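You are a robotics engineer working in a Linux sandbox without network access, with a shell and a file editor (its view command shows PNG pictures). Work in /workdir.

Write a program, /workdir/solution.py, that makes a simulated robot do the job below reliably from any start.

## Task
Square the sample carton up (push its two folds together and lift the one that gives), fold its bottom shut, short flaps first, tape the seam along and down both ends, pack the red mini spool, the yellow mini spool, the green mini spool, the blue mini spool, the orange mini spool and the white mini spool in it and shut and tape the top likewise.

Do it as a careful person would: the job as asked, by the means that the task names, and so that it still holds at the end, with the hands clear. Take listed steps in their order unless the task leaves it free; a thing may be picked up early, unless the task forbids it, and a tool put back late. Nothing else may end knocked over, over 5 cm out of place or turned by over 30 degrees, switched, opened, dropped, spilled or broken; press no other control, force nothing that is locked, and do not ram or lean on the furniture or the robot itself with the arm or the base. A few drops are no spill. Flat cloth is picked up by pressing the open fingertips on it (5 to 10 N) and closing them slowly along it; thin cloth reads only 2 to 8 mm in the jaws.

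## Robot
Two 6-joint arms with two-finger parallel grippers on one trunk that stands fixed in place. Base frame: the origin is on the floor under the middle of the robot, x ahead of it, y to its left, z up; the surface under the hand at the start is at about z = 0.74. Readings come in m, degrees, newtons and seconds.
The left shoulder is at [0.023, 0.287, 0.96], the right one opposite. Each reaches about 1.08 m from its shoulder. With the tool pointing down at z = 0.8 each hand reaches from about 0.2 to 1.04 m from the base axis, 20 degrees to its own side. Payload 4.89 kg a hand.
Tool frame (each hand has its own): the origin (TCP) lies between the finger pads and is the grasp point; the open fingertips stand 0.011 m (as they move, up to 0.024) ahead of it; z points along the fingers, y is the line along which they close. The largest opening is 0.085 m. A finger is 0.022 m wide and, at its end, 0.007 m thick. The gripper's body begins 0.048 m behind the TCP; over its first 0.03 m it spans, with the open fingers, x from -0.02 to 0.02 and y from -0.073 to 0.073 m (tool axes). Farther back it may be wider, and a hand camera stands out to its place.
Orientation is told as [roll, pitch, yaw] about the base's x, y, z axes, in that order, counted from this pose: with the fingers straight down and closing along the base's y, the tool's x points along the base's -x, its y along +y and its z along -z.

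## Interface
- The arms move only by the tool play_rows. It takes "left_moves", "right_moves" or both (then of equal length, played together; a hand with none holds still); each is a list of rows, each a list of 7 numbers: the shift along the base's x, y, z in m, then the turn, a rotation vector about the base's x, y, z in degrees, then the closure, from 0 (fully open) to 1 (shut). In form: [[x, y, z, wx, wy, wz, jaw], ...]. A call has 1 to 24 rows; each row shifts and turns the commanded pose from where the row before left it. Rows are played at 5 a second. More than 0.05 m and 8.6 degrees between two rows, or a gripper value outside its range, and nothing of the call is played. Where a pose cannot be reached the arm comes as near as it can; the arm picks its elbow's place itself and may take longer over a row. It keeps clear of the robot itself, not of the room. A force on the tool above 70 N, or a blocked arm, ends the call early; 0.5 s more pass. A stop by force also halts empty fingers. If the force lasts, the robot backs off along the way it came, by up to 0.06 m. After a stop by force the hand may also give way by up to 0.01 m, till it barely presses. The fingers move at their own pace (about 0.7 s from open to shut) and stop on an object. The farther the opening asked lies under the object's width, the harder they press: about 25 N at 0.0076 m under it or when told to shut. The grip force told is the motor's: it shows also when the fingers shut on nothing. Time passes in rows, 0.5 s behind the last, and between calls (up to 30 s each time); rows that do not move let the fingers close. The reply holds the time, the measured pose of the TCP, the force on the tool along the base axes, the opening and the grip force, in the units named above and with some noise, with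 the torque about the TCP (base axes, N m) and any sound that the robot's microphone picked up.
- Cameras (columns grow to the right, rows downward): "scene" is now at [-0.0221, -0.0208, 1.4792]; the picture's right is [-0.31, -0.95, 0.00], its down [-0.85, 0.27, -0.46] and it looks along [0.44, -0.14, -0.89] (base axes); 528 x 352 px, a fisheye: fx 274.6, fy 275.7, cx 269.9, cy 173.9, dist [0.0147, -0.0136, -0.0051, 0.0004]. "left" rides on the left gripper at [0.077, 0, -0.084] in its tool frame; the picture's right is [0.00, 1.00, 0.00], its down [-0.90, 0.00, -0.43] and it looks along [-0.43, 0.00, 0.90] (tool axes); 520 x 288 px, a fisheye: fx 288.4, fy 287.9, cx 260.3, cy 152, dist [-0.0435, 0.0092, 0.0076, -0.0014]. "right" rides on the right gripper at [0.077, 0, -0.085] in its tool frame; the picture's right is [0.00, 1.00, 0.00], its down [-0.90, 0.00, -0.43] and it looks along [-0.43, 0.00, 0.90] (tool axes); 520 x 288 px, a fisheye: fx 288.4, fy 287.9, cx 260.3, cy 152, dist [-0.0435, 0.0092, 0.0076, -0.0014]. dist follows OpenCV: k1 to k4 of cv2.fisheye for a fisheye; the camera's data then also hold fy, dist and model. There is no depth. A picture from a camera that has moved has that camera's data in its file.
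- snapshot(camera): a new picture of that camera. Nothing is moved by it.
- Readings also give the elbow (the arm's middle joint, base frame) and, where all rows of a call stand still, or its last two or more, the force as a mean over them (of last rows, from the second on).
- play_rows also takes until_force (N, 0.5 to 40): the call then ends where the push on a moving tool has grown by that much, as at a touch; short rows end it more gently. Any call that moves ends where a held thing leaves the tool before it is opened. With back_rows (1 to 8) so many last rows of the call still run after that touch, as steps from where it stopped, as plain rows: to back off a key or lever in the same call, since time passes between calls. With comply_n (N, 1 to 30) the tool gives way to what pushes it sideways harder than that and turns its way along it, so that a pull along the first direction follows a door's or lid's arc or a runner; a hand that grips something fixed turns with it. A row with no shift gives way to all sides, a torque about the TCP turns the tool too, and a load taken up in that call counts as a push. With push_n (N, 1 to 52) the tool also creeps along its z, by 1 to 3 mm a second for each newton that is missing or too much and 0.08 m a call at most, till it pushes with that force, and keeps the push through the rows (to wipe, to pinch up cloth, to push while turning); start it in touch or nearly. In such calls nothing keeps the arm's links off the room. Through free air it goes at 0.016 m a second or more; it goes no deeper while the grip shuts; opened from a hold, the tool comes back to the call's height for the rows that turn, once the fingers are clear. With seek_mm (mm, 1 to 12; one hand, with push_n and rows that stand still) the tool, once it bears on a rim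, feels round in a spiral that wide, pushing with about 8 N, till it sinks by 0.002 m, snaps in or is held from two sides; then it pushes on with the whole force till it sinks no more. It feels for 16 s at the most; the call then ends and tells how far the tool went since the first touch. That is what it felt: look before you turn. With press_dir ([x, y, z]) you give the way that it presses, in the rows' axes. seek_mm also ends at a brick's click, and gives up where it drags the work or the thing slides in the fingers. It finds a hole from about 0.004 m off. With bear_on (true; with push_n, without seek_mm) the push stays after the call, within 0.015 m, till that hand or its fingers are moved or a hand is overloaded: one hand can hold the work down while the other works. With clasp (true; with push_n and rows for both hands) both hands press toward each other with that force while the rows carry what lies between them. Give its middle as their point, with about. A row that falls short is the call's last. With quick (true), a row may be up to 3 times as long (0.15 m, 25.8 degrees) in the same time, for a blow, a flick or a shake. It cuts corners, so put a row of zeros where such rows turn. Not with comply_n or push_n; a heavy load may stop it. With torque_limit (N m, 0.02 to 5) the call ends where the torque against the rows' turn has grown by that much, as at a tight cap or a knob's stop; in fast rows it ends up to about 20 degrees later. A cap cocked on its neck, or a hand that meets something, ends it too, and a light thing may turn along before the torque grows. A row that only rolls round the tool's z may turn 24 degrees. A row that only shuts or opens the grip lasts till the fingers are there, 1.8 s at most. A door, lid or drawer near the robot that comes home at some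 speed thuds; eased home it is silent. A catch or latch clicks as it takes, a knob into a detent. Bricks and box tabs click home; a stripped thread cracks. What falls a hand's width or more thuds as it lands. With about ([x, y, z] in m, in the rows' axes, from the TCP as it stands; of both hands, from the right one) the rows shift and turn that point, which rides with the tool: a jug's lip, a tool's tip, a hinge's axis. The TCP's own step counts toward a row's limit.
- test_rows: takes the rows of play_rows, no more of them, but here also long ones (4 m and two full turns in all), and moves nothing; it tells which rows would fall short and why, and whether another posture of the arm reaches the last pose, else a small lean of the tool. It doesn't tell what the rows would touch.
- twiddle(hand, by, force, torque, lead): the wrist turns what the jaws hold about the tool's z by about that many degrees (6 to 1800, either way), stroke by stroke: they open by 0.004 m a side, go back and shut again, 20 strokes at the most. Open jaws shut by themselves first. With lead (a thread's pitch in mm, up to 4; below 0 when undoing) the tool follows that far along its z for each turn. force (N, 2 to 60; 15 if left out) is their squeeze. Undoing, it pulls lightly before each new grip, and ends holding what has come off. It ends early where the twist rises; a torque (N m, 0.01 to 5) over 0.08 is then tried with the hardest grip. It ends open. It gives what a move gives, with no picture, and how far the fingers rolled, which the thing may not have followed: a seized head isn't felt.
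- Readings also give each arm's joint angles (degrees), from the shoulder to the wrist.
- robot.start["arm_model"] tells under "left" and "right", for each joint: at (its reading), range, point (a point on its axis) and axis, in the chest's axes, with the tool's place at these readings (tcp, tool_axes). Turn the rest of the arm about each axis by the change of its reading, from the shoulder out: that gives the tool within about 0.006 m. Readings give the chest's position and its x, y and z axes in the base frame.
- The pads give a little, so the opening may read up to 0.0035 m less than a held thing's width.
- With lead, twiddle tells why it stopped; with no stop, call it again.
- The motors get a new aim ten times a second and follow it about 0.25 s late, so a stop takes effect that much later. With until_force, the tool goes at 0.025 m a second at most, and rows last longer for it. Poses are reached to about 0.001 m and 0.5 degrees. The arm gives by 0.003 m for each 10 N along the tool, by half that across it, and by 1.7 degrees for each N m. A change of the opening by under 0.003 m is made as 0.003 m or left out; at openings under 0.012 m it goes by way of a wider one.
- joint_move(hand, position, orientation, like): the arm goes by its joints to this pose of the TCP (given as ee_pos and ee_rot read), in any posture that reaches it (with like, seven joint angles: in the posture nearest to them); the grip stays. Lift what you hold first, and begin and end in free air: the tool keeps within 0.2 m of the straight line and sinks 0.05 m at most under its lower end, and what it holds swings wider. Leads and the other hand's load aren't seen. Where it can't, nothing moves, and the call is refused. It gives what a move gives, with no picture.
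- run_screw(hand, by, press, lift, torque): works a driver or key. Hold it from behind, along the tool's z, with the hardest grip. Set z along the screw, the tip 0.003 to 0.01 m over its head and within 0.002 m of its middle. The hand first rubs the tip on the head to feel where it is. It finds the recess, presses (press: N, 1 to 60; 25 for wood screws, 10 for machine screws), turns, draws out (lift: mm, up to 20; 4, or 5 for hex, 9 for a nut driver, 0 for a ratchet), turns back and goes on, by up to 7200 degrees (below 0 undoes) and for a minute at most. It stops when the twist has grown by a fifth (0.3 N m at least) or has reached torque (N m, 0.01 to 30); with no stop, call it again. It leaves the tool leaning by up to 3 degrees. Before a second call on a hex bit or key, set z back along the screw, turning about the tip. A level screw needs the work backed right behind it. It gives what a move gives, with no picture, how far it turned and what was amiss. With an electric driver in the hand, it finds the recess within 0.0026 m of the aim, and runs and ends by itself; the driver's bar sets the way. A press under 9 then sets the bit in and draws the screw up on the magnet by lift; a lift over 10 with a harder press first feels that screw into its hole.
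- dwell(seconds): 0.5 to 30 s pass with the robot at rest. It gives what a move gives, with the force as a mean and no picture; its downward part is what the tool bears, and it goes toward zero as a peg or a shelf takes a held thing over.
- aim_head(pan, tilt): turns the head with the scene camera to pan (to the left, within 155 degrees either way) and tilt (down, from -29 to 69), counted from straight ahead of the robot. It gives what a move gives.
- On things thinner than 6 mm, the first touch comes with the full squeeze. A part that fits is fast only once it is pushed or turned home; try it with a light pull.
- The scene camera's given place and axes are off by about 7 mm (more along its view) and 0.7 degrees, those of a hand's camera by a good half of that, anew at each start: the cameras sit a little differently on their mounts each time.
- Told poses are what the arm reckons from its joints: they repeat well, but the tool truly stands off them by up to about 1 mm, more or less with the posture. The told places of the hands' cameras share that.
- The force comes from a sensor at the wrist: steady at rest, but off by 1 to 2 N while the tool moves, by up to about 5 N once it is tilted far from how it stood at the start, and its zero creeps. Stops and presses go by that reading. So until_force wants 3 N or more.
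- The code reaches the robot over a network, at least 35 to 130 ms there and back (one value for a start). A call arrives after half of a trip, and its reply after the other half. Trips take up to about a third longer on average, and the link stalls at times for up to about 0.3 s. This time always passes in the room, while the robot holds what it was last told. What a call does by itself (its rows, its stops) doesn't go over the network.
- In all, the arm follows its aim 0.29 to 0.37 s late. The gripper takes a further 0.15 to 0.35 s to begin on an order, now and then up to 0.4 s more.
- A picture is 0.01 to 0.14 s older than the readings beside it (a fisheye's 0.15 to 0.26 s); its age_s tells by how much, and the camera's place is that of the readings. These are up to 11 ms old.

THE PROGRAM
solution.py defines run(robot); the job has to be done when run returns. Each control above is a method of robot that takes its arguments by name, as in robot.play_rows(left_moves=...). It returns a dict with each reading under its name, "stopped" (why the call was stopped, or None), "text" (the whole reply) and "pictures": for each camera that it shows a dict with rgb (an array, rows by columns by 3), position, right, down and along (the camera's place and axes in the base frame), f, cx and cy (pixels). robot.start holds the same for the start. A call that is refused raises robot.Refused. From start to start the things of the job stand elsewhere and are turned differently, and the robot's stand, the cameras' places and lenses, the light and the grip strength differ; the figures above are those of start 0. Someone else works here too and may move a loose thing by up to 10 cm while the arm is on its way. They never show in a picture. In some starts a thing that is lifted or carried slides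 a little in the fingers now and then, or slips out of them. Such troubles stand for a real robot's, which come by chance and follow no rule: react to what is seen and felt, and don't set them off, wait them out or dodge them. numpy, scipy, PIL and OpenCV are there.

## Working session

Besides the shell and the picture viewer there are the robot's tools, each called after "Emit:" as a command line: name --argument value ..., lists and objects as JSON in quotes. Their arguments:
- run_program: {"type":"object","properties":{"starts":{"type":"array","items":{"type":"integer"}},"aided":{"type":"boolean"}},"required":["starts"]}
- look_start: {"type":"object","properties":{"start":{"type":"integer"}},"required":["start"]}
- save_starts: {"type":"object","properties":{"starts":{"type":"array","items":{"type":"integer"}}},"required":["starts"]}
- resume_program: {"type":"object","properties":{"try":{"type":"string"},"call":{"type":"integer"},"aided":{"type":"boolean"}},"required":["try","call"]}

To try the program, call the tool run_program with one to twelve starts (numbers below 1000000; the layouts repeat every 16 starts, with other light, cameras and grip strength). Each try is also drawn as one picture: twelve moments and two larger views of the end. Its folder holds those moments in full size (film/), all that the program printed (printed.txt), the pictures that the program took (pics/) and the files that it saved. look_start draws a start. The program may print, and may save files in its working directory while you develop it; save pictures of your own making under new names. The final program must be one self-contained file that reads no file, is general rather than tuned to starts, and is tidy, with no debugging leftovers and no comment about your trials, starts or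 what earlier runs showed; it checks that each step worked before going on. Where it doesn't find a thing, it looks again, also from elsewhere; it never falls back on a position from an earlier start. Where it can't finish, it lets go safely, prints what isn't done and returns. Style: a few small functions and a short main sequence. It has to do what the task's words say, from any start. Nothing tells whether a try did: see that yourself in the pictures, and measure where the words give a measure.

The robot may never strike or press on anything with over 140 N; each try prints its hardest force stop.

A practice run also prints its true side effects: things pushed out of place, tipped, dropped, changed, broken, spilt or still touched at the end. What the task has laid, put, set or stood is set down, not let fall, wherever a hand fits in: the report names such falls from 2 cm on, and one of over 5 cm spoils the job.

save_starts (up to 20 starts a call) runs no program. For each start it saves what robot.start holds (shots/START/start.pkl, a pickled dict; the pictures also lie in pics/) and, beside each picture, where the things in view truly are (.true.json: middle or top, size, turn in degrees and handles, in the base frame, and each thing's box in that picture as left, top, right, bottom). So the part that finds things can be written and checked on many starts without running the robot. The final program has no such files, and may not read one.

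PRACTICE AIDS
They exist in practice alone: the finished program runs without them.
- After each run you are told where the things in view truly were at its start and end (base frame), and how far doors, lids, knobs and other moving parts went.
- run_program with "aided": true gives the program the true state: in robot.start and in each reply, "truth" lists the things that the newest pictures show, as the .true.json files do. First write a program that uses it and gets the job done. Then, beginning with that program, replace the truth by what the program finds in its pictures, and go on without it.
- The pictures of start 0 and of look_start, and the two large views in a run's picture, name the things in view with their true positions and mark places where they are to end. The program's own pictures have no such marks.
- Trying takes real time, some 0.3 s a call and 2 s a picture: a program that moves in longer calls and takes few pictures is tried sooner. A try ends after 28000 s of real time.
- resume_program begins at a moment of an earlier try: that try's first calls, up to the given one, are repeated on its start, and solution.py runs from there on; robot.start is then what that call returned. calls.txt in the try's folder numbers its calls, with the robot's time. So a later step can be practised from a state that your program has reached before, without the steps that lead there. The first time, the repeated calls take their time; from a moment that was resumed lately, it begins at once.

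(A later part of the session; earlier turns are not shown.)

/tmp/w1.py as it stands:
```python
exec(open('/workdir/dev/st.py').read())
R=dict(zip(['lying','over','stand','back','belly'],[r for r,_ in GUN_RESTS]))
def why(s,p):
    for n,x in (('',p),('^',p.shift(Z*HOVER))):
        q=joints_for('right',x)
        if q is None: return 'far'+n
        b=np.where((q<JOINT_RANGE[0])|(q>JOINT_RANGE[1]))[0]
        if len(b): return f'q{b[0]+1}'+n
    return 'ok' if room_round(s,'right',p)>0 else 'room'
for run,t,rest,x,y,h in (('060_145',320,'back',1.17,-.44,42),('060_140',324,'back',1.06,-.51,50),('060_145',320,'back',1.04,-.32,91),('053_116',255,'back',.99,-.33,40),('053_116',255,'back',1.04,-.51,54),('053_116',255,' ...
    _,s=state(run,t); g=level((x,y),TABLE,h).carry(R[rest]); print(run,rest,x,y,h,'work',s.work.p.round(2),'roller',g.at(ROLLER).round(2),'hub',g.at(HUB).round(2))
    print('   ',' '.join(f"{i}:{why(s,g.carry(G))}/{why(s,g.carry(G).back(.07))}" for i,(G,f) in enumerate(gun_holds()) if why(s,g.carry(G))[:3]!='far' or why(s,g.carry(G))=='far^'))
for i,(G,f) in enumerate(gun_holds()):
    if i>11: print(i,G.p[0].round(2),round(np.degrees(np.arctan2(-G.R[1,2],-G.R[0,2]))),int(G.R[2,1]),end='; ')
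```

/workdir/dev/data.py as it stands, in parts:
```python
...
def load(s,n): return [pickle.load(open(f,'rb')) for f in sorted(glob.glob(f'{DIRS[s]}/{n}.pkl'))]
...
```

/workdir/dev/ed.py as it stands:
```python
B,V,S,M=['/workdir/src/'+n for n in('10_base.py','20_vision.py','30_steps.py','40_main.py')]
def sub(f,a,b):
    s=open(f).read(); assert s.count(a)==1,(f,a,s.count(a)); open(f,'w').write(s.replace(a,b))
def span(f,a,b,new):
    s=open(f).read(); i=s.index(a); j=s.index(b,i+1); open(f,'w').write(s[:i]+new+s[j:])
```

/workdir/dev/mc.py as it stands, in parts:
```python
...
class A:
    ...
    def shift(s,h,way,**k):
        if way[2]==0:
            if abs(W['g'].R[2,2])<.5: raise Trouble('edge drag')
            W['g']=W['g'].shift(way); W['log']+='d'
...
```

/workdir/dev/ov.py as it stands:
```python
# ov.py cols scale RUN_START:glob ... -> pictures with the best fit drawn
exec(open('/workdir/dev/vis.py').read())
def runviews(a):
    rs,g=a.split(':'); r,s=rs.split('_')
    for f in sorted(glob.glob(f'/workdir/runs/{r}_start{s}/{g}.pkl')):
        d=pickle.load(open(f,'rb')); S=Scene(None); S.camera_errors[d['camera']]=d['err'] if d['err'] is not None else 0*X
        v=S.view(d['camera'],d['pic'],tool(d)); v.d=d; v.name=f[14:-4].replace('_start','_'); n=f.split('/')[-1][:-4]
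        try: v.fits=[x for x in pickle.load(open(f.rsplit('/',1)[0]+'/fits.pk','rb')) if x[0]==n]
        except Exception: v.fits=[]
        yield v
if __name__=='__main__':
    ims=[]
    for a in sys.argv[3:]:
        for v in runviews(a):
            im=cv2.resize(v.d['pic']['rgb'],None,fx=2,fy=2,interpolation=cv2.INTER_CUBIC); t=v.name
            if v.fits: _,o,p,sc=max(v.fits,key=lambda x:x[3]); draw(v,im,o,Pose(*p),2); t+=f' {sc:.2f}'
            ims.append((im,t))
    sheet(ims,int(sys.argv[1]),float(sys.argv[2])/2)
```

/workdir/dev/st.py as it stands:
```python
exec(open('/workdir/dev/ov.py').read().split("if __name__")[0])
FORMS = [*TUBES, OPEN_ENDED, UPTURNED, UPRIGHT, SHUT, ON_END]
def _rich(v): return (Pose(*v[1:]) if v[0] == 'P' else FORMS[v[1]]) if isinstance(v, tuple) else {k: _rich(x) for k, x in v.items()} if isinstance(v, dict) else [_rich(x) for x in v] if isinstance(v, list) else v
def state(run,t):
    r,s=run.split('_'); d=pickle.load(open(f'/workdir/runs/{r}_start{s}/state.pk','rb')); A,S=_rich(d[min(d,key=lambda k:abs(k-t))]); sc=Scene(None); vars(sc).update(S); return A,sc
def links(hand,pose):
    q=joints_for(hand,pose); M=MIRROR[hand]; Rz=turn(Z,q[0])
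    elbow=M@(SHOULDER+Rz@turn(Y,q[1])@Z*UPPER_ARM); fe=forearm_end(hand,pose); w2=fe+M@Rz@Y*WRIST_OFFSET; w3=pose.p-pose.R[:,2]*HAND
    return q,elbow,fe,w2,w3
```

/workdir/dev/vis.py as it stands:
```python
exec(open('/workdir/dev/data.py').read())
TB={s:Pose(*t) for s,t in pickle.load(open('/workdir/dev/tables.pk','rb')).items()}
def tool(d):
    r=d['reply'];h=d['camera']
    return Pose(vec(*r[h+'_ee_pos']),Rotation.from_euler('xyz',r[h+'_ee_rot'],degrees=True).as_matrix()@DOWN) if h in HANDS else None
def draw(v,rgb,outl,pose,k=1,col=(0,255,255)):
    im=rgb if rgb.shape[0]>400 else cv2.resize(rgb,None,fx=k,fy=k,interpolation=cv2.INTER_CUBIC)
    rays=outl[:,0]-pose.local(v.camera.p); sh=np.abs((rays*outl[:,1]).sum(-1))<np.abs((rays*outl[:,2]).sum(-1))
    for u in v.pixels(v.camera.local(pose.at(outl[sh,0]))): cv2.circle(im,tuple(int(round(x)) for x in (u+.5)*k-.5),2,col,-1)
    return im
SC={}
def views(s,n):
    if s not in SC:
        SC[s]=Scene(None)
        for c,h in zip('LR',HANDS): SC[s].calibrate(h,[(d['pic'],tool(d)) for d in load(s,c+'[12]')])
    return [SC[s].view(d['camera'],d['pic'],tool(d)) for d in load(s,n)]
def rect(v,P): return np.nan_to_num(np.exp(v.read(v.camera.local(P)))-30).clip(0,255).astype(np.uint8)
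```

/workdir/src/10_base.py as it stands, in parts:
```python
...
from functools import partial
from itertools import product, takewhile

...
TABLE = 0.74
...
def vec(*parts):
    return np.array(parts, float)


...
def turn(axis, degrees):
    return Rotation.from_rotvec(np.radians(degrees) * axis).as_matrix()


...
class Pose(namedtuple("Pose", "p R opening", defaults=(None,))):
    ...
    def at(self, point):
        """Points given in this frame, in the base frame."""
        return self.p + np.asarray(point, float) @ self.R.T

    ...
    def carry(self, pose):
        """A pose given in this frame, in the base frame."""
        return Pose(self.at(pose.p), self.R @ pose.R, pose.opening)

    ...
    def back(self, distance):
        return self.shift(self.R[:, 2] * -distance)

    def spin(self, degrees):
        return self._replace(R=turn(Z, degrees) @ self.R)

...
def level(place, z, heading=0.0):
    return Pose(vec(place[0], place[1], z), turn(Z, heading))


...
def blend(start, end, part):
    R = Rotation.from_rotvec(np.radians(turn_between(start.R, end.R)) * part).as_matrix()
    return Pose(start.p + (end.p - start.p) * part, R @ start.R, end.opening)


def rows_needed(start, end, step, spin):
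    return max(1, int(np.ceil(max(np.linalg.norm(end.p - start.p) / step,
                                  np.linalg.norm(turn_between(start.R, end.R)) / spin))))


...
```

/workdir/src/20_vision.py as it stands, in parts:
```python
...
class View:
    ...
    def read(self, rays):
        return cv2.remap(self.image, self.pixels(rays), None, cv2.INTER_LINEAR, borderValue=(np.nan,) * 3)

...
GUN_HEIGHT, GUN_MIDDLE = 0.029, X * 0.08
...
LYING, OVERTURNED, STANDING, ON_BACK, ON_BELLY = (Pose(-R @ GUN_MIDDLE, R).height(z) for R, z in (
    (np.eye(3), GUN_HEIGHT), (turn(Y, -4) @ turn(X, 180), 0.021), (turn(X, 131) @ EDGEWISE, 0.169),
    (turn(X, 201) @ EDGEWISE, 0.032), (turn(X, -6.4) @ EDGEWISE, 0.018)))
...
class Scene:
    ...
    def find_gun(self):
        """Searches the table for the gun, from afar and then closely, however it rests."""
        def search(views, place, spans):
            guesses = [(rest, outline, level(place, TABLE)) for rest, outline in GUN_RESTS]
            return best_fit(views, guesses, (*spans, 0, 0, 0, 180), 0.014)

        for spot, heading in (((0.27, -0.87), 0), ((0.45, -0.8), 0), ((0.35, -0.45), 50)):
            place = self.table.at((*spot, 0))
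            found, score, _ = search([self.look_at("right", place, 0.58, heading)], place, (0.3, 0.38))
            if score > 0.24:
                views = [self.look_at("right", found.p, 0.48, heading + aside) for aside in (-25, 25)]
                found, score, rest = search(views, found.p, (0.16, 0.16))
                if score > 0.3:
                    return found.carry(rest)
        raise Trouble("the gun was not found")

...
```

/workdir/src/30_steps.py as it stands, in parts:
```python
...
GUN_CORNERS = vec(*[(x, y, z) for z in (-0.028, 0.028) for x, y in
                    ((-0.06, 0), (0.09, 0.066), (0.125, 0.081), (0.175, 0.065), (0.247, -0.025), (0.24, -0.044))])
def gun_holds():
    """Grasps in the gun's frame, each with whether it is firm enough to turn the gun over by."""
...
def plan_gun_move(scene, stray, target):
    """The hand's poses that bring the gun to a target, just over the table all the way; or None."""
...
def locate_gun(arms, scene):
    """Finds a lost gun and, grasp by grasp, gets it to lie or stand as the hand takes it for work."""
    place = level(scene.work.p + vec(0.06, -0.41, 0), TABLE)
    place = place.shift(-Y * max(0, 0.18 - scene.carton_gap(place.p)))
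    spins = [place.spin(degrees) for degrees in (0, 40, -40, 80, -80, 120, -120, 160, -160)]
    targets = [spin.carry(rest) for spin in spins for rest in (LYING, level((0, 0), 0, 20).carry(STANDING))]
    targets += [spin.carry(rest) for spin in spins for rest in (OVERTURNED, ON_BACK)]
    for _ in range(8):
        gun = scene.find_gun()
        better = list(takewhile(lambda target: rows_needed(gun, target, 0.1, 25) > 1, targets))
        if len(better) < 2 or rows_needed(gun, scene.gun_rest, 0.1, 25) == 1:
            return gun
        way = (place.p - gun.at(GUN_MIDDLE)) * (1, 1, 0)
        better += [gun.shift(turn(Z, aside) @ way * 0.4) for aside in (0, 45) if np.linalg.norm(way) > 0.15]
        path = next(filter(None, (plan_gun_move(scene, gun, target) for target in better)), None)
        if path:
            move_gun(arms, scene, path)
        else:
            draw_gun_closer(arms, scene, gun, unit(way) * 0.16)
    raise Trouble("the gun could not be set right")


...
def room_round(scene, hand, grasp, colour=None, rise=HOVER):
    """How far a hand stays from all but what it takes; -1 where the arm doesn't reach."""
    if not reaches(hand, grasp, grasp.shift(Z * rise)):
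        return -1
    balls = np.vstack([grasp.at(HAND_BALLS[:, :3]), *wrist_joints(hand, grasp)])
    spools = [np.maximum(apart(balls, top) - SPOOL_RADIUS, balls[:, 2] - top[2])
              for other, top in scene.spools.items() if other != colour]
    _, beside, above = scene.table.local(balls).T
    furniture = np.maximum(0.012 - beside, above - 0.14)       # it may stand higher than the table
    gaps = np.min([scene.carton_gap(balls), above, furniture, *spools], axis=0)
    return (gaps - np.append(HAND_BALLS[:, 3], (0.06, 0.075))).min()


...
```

Emit:
resume_program --try "060_start139" --call 325

```text
start 139: the program ran to its end; ended at 1042 s after 56 calls; force stops 0; side effects: sample carton back top is still touched; sample carton front top is still touched; picture: runs/063_start139/film.png
truly, at the start (base frame, m): mini spool middle [0.704, -0.062, 0.759], turned -114.0 degrees; sample carton inside top [0.817, -0.17, 0.828], turned -116.0 degrees; mini spool middle [0.771, 0.199, 0.759], turned -158.0 degrees; mini spool middle [0.947, 0.162, 0.759], turned -32.0 degrees; mini spool middle [0.734, 0.059, 0.759], turned 171.0 degrees; mini spool middle [0.919, -0.002, 0.759], turned -12.0 degrees; mini spool middle [0.832, 0.071, 0.759], turned -87.0 degrees; sample carton back bottom flap middle [0.698, -0.3, 0.752], turned to 0.0 degrees (shut 90.0, open 0.0); sample carton right bottom flap middle [0.685, -0.333, 0.745], turned to -0.0 degrees (shut 90.0, open 0.0); sample carton back wall middle [0.782, -0.342, 0.752], turned to 178.0 degrees (shut 90.0, open 0.0); sample carton front bottom flap middle [0.773, -0.148, 0.742], turned to 0.0 degrees (shut 90.0, open 0.0); sample carton back top flap middle [0.866,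 -0.384, 0.752], turned to 0.0 degrees (shut 90.0, open 0.0); sample carton left bottom flap middle [0.792, -0.118, 0.749], turned to 0.0 degrees (shut 90.0, open 0.0); sample carton left wall middle [0.873, -0.159, 0.749], turned to 2.0 degrees (shut 90.0, open 0.0)
truly, at the end (base frame, m): sample carton middle [0.691, -0.174, 0.792], turned 146.0 degrees; mini spool middle [0.778, -0.17, 0.766], turned 172.0 degrees; sample carton inside top [0.74, -0.102, 0.748], turned 146.0 degrees; mini spool middle [0.816, -0.113, 0.766], turned -164.0 degrees; mini spool middle [0.667, -0.096, 0.766], turned 162.0 degrees; mini spool middle [0.705, -0.038, 0.766], turned -86.0 degrees; mini spool middle [0.724, -0.135, 0.762], turned -65.0 degrees; mini spool middle [0.762, -0.075, 0.762], turned -32.0 degrees; sample carton right top flap middle [0.676, -0.06, 0.839], turned to 90.0 degrees (shut 90.0, open 0.0); sample carton right wall middle [0.641, -0.035, 0.792], turned to 91.5 degrees (shut 90.0, open 0.0); sample carton front top flap middle [0.716, -0.138, 0.843], turned to 90.3 degrees (shut 90.0, open 0.0); sample carton back top flap middle [0.768, -0.069, 0.843], turned to 90.3 degrees (shut 90.0, open 0.0); red tape gun middle [0.86, -0.686, 0.769], turned 18.0 degrees; sample carton right bottom flap middle [0.676, -0.06, 0.745], turned to 89.7 degrees (shut 90.0, open 0.0); sample carton back wall middle [0.793, -0.033, 0.792], turned to 88.5 degrees (shut 90.0, open 0.0); sample carton front bottom flap middle [0.716, -0.138, 0.742], turned to 90.0 degrees (shut 90.0, open 0.0)
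truly, parts that move: sample carton back bottom flap turns from 90 (shut) to 0 (open) degrees: 0 at the start, -0.1 to 90.3 on the way, 90 at the end; sample carton right bottom flap turns from 90 (shut) to 0 (open) degrees: -0 at the start, -0 to 90.8 on the way, 89.7 at the end; sample carton back wall turns from 90 (shut) to 0 (open) degrees: 178 at the start, 47.8 to 178 on the way, 88.5 at the end; sample carton front bottom flap turns from 90 (shut) to 0 (open) degrees: 0 at the start, -1.5 to 90.3 on the way, 90 at the end; sample carton back top flap turns from 90 (shut) to 0 (open) degrees: 0 at the start, 0 to 90.3 on the way, 90.3 at the end; sample carton left bottom flap turns from 90 (shut) to 0 (open) degrees: 0 at the start, 0 to 90.7 on the way, 89.7 at the end; sample carton left wall turns from 90 (shut) to 0 (open) degrees: 2 at the start, 2 to 132.2 on the way, 91.5 at the end; sample carton left top flap turns from 90 (shut) to 0 (open) degrees: 0 at the start, 0 to 90.2 on the way, 90 at the end
ok True
```

Emit:
resume_program --try "054_start126" --call 328

```text
start 126: the program ran to its end; ended at 1061 s after 73 calls; force stops 0; side effects: sample carton back top is still touched; sample carton front top is still touched; picture: runs/064_start126/film.png
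truly, at the start (base frame, m): sample carton middle [0.825, -0.115, 0.742], turned -90.0 degrees; mini spool middle [0.696, 0.059, 0.759], turned 140.0 degrees; sample carton inside top [0.78, -0.115, 0.828], turned -90.0 degrees; mini spool middle [0.677, 0.216, 0.759], turned 155.0 degrees; mini spool middle [0.787, 0.271, 0.759], turned 60.0 degrees; mini spool middle [0.831, 0.064, 0.759], turned 135.0 degrees; mini spool middle [0.765, 0.166, 0.759], turned 10.0 degrees; mini spool middle [1.019, 0.18, 0.759], turned -14.0 degrees; sample carton back bottom flap middle [0.731, -0.285, 0.752], turned to 0.0 degrees (shut 90.0, open 0.0); sample carton front bottom flap middle [0.731, -0.115, 0.742], turned to 0.0 degrees (shut 90.0, open 0.0); sample carton left bottom flap middle [0.735, -0.08, 0.749], turned to 0.0 degrees (shut 90.0, open 0.0); sample carton back wall middle [0.825, -0.285, 0.752], turned to 178.0 degrees (shut 90.0, open 0.0); sample carton left wall middle [0.825, -0.08, 0.749], turned to 2.0 degrees (shut 90.0, open 0.0); sample carton back top flap middle [0.919, -0.285, 0.752], turned to 0.0 degrees (shut 90.0, open 0.0); sample carton front top flap middle [0.919, -0.115, 0.742], turned to 0.0 degrees (shut 90.0, open 0.0); sample carton left top flap middle [0.915, -0.08, 0.749], turned to 0.0 degrees (shut 90.0, open 0.0)
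truly, at the end (base frame, m): sample carton middle [0.684, -0.18, 0.792], turned 145.0 degrees; mini spool middle [0.77, -0.179, 0.766], turned 58.0 degrees; sample carton inside top [0.733, -0.109, 0.748], turned 145.0 degrees; mini spool middle [0.81, -0.121, 0.766], turned 169.0 degrees; mini spool middle [0.661, -0.1, 0.766], turned -107.0 degrees; mini spool middle [0.701, -0.042, 0.766], turned -121.0 degrees; mini spool middle [0.716, -0.14, 0.762], turned -72.0 degrees; mini spool middle [0.754, -0.082, 0.762], turned -1.0 degrees; sample carton right top flap middle [0.67, -0.066, 0.839], turned to 90.0 degrees (shut 90.0, open 0.0); sample carton right wall middle [0.636, -0.041, 0.792], turned to 91.5 degrees (shut 90.0, open 0.0); sample carton front top flap middle [0.709, -0.145, 0.843], turned to 90.3 degrees (shut 90.0, open 0.0); sample carton back top flap middle [0.762, -0.076, 0.843], turned to 90.3 degrees (shut 90.0, open 0.0); red tape gun middle [0.84, -0.538, 0.769], turned 5.0 degrees; sample carton back wall middle [0.787, -0.041, 0.792], turned to 88.5 degrees (shut 90.0, open 0.0); sample carton front bottom flap middle [0.709, -0.145, 0.742], turned to 90.0 degrees (shut 90.0, open 0.0); sample carton back bottom flap middle [0.762, -0.076, 0.742], turned to 90.0 degrees (shut 90.0, open 0.0)
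truly, parts that move: sample carton back bottom flap turns from 90 (shut) to 0 (open) degrees: 0 at the start, 0 to 90.3 on the way, 90 at the end; sample carton front bottom flap turns from 90 (shut) to 0 (open) degrees: 0 at the start, -1.5 to 90.3 on the way, 90 at the end; sample carton left bottom flap turns from 90 (shut) to 0 (open) degrees: 0 at the start, 0 to 92.3 on the way, 89.7 at the end; sample carton back wall turns from 90 (shut) to 0 (open) degrees: 178 at the start, 48.2 to 178 on the way, 88.5 at the end; sample carton left wall turns from 90 (shut) to 0 (open) degrees: 2 at the start, 2 to 131.8 on the way, 91.5 at the end; sample carton back top flap turns from 90 (shut) to 0 (open) degrees: 0 at the start, 0 to 90.3 on the way, 90.3 at the end; sample carton front top flap turns from 90 (shut) to 0 (open) degrees: 0 at the start, -0.5 to 90.3 on the way, 90.3 at the end; sample carton left top flap turns from 90 (shut) to 0 (open) degrees: 0 at the start, 0 to 91.2 on the way, 90 at the end
ok True
```

```bash
cd /workdir; for r in 062_start140 063_start139 064_start126; do grep '!' runs/$r/log.txt; done; python3 - <<'EOF'
import pickle
for r in ('062_start140','063_start139','064_start126'):
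    F=pickle.load(open(f'/workdir/runs/{r}/fits.pk','rb')); d={}
    for n,o,p,s in F: d.setdefault(n,[]).append((s,p[0]))
    print(r,' | '.join(n[1:4]+' '+' '.join(f'{s*100:.0f}' for s,p in v)+' @%.2f,%.2f'%tuple(max(v,key=lambda x:x[0])[1][:2]) for n,v in d.items()))
EOF
python3 dev/ov.py 2 1.3 '062_140:p00[1-4]*'
```

```text
062_start140 001 27 30 37 20 18 @0.67,-0.93 | 003 20 18 23 18 19 @0.85,-0.76 | 004 23 36 29 19 20 @0.87,-0.62 | 006 25 44 15 17 18 @0.87,-0.62 | 007 26 51 37 20 17 @0.72,-0.66 | 009 22 44 16 15 17 @0.72,-0.66 | 010 36 50 36 23 22 @0.74,-0.65 | 012 32 46 16 18 18 @0.74,-0.65 | 013 25 19 49 30 28 @0.75,-0.65 | 015 14 13 43 17 16 @0.75,-0.65 | 016 52 31 36 28 26 @0.75,-0.65 | 018 55 31 20 20 22 @0.75,-0.65 | 019 64 @0.67,-0.65
063_start139 001 27 22 36 33 25 @0.94,-0.30 | 003 18 14 22 42 32 @0.94,-0.28 | 004 28 20 30 47 41 @0.80,-0.67 | 006 24 21 31 50 37 @0.79,-0.67 | 007 24 18 49 34 33 @0.81,-0.65 | 009 16 14 48 19 19 @0.80,-0.65 | 010 64 @0.82,-0.70
064_start126 001 41 22 27 18 17 @0.93,-0.14 | 003 53 22 19 19 23 @0.93,-0.14 | 004 50 27 24 22 22 @0.89,-0.29 | 006 54 22 16 22 26 @0.89,-0.29 | 007 55 31 24 29 27 @0.80,-0.59 | 009 58 28 19 20 21 @0.80,-0.59 | 010 67 @0.71,-0.59
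```

View /workdir/pics/v.png

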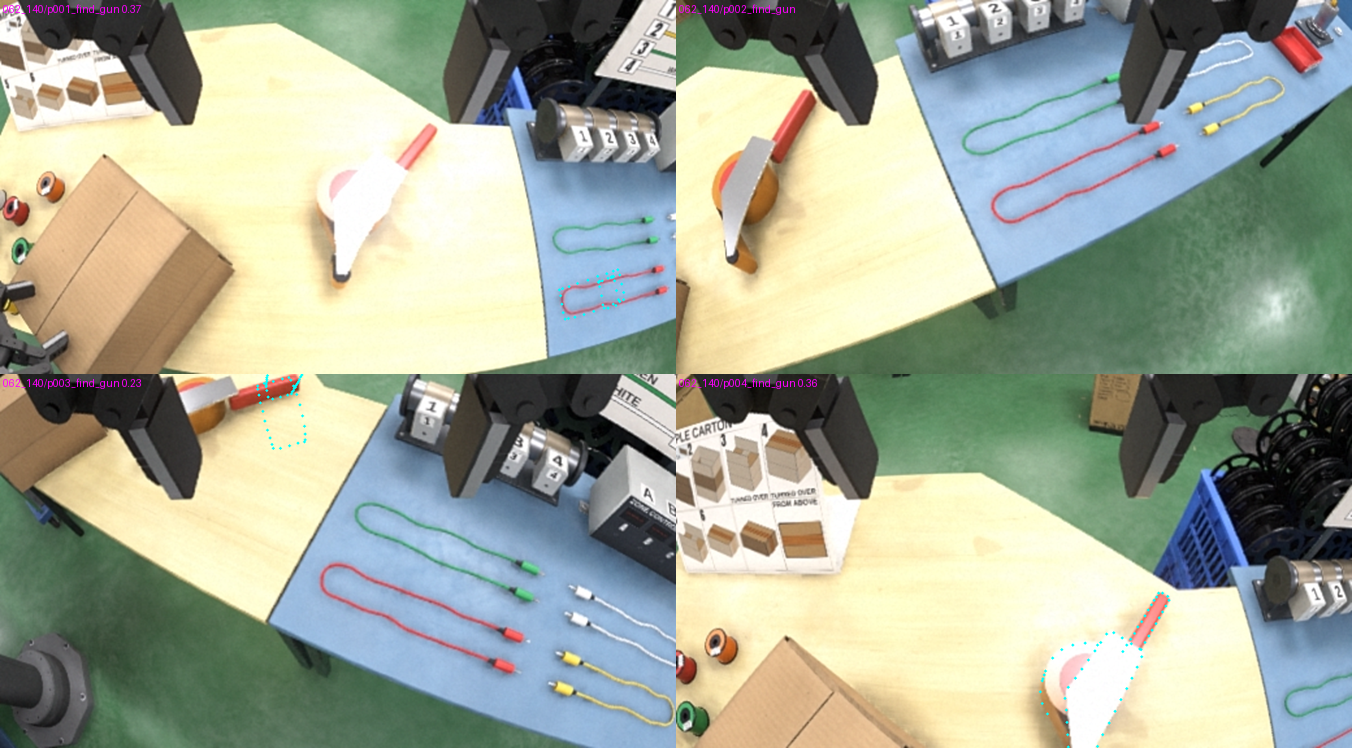

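```bash
cd /workdir && cat > /tmp/e3.py <<'EOF'
exec(open('/workdir/dev/ed.py').read())
sub(V,'((0.27, -0.87), 0), ((0.45, -0.8), 0)','((0.27, -0.79), 0), ((0.45, -0.76), 0)')
sub(S,'furniture = np.maximum(0.012 - beside, above - 0.14)       # it may stand higher than the table','furniture = np.maximum(0.612 - np.abs(beside + 0.6), above - 0.14)     # on either side of the table')
EOF
python3 /tmp/e3.py; python3 dev/mc.py 6 | cut -c1-200; python3 dev/dry.py 2>&1 | cut -c1-200; dev/build t6
```

```text
060_145 lying 1s {'Ly': 2, 'd': 1, 'ddLy': 1, 'dLy': 1, 'LyLy': 1}
060_145 over 3s {'SL': 1, 'OySL': 3, 'dOySL': 1, 'FAIL': 1} 0.88,-0.63,-18:dddddddd:right
060_145 stand 0s {'SzL': 1, 'Sz': 4, 'So': 1}
060_145 back 2s {'BrSo': 2, 'FAIL': 1, 'BrSoSz': 1, 'Sz': 1, 'SoSz': 1} 1.05,-0.24,-175:: drag
060_145 nat 3s {'SoSz': 1, 'BoSo': 2, 'BrSo': 2, 'FAIL': 1} 0.87,-0.42,68:: drag
053_116 lying 0s {'Ly': 4, 'L': 1, 'dLy': 1}
053_116 over 2s {'OySL': 2, 'dOySL': 2, 'SL': 1, 'dSL': 1}
053_116 stand 0s {'Sz': 5, 'L': 1}
053_116 back 1s {'So': 3, 'BrSo': 1, 'FAIL': 1, 'Sz': 1} 0.92,-0.29,-134:: drag
053_116 nat 3s {'BoSo': 2, 'SoSz': 2, 'BrSo': 1, 'FAIL': 1} 0.89,-0.29,21::reach
054_126 lying 1s {'dLy': 2, 'Ly': 3, '': 1}
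054_126 over 4s {'OySL': 1, 'ddOySL': 2, 'dOySL': 3}
054_126 stand 0s {'L': 2, 'Sz': 2, 'So': 1, 'SySz': 1}
054_126 back 1s {'SoSz': 1, 'Sz': 4, 'BoSo': 1}
054_126 nat 2s {'BrSo': 3, 'So': 2, 'BoSo': 1}
060_146 lying 1s {'ddLy': 1, 'Ly': 4, 'LyLy': 1}
060_146 over 3s {'OySL': 2, 'dOyOySL': 1, 'SSz': 1, 'FAIL': 1, 'SL': 1} 1.02,-0.61,119:dOydddddd:right
060_146 stand 1s {'SzS': 1, 'Sz': 2, 'L': 2, 'SySySz': 1}
060_146 back 1s {'SoSz': 3, 'FAIL': 2, 'SoL': 1} 0.94,-0.51,180:BzBz: drag 0.98,-0.59,3:: drag
060_146 nat 2s {'SoSz': 1, 'BrSo': 2, 'BoSo': 1, 'BoBrSo': 1, 'So': 1}
0 833 ml-30 ml0 ml0 ml-50 mr-140/-45 G G pl-90 pl-10 pl-30/25 pl-20 pl0 pl-50 pl0 G {'ton up/lead1:l': [30, 85, 14, 130, 94, -69]} 
1 771 ml-50 ml10 G G pl0 pl0 pl0 pl-10 pl0 pl0 G {} 
2 786 ml10 ml-30 G G pl0 pl-40 pl0 pl0 pl0 pl0 G {'tom up/quarter_turn.tr:l:trolley': (0.01, 'w1')} 
3 756 ml0 ml40 G pl0 pl0 pl0 pl0 pl0 pl0 G {} 
4 747 ml0 G pl0 pl0 pl0 pl0 pl0 pl0 G {} 
5 777 ml0 ml-30 G G pl0 pl0 pl-20 pl0 pl0 pl0 G {} 
6 751 ml0 ml0 G pl0 pl0 pl0 pl0 pl0 pl0 G {'tom up/quarter_turn.tr:l:trolley': (0.014, 'w1')} 
7 787 mr-140/-45 ml-30 G pl0 pl0 pl20 pl-40/25 pl0 pl-10 pl-40 G {} 
8 734 G pl0 pl0 pl-20 pl0 pl-10 pl0 G {} 
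9 756 ml-30 ml-30 G pl-30 pl0 pl0 pl0 pl-30 pl0 G {} 
10 755 ml-10 ml0 G pl0 pl0 pl0 pl0 pl0 pl0 G {'bottom/tape_seam.tr:gun-box': 0.023, 'he top/tape_seam.tr:gun-box': 0.023} 
11 804 ml0 ml-40 ml0 ml0 G G pl0 pl-30 pl0 pl0 pl-40 pl-40 G {'tom up/quarter_turn.tr:l:trolley': (0.011, 'w1')} 
12 803 ml0 ml30 ml0 G G pl0 pl0 pl0 pl0 pl0 pl0 G {'tom up/quarter_turn.tr:l:trolley': (0.012, 'w1')} 
13 777 ml0 G G pl30 pl0 pl0 pl0 pl-20 pl0 G {} 
14 765 ml-50 ml-60 G pl0 pl0 pl0 pl0 pl0 pl10/25 pl0 G {} 
15 776 ml0 ml0 G G pl0 pl0 pl0 pl0 pl0 pl0 G {'tom up/quarter_turn.tr:l:trolley': (0.012, 'w1')} 
```

```bash
cd /workdir && cat > /tmp/w2.py <<'EOF'
exec(open('/tmp/w1.py').read().split('for run,t')[0])
_,s=state('060_145',320); print(s.table.p,s.work.p)
place = level(s.work.p + vec(0.06, -0.41, 0), TABLE)
for x,y,h in ((.88,-.63,-18),(.8,-.61,-18)):
  g=level((x,y),TABLE,h).carry(R['over'])
  for d in (0,40,-40,80,-80,-120):
    target=place.spin(d+20).carry(STANDING); stray=g
    arrived = stray.shift(target.at(GUN_MIDDLE) - stray.at(GUN_MIDDLE))
    way = [blend(a, b, t) for a, b in ((stray, arrived), (arrived, target)) for t in np.linspace(0, 1, 5)]
    way = [stray, *(gun.shift(Z * (TABLE + 0.015 - gun.at(GUN_CORNERS)[:, 2].min())) for gun in way), target]
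    G=list(gun_holds())[1][0]; P=[w.carry(G) for w in way]; print(d,[why(s,p) for p in P+[P[-1].back(.07)]])
EOF
python3 /tmp/w2.py | tr -d "'"
```

```text
[0.6317 0.3839 0.74  ] [ 0.7397 -0.2006  0.74  ]
0 [q6, q6, q6, q6, q6, q6, q6, ok, ok, far, far, far, far]
40 [q6, q6, q6, q6, q6, q6, q6, ok, ok, far, far, far, far]
-40 [q6, q6, q6, q6, q6, q6, q6, ok, ok, ok, far, far, far]
80 [q6, q6, q6, q6, q6, q6, q6, ok, ok, ok, q5, q5, q5]
-80 [q6, q6, q6, q6, q6, q6, q6, q6, q6, q6, ok, ok, ok]
-120 [q6, q6, q6, q6, q6, q6, q6, q6, ok, ok, ok, ok, ok]
0 [q6, q6, q6, q6, q6, q6, q6, ok, ok, far, far, far, far]
40 [q6, q6, q6, q6, q6, q6, q6, ok, ok, far, far, far, far]
-40 [q6, q6, q6, q6, q6, q6, q6, ok, ok, ok, far, far, far]
80 [q6, q6, q6, q6, q6, q6, q6, ok, ok, ok, q5, q5, q5]
-80 [q6, q6, q6, q6, q6, q6, q6, q6, q6, q6, ok, ok, ok]
-120 [q6, q6, q6, q6, q6, q6, q6, q6, ok, ok, ok, ok, ok]
```

```bash
cd /workdir && cat > /tmp/e4.py <<'EOF'
exec(open('/workdir/dev/ed.py').read())
span(S,'        better = list(takewhile','        if path:','''        if any(rows_needed(gun, ready, 0.1, 25) == 1 for ready in (scene.gun_rest, *targets[:2])):
            return gun
        way = (place.p - gun.at(GUN_MIDDLE)) * (1, 1, 0)
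        moves = [target for target in targets if rows_needed(gun, target, 0.05, 12) > 1]
        moves += [gun.shift(turn(Z, aside) @ way * 0.4) for aside in (0, 45) if np.linalg.norm(way) > 0.15]
        path = next(filter(None, (plan_gun_move(scene, gun, target) for target in moves)), None)
''')
sub(B,'import product, takewhile','import product')
EOF
python3 /tmp/e4.py; python3 dev/mc.py 8 | grep -E 'FAIL' | sed -E "s/\{.*('FAIL': [0-9]+).*\}/\1/" | cut -c1-200; dev/build t6
```

```text
060_145 stand 1s 'FAIL': 1 1.05,-0.24,-175:: drag
060_145 back 2s 'FAIL': 1 1.06,-0.52,19:: drag
060_145 nat 2s 'FAIL': 2 1.04,-0.31,78:: drag 1.06,-0.26,86:: drag
053_116 stand 1s 'FAIL': 1 0.95,-0.53,173:: drag
053_116 nat 3s 'FAIL': 1 0.91,-0.42,73:: drag
054_126 nat 3s 'FAIL': 1 1.03,-0.25,20:: drag
060_146 over 3s 'FAIL': 1 0.95,-0.51,75:OyOydOyOyOyOyOy:right
060_146 back 2s 'FAIL': 3 0.94,-0.55,-0:BoBo: drag 0.98,-0.68,6:: drag 0.95,-0.47,172:: drag
```

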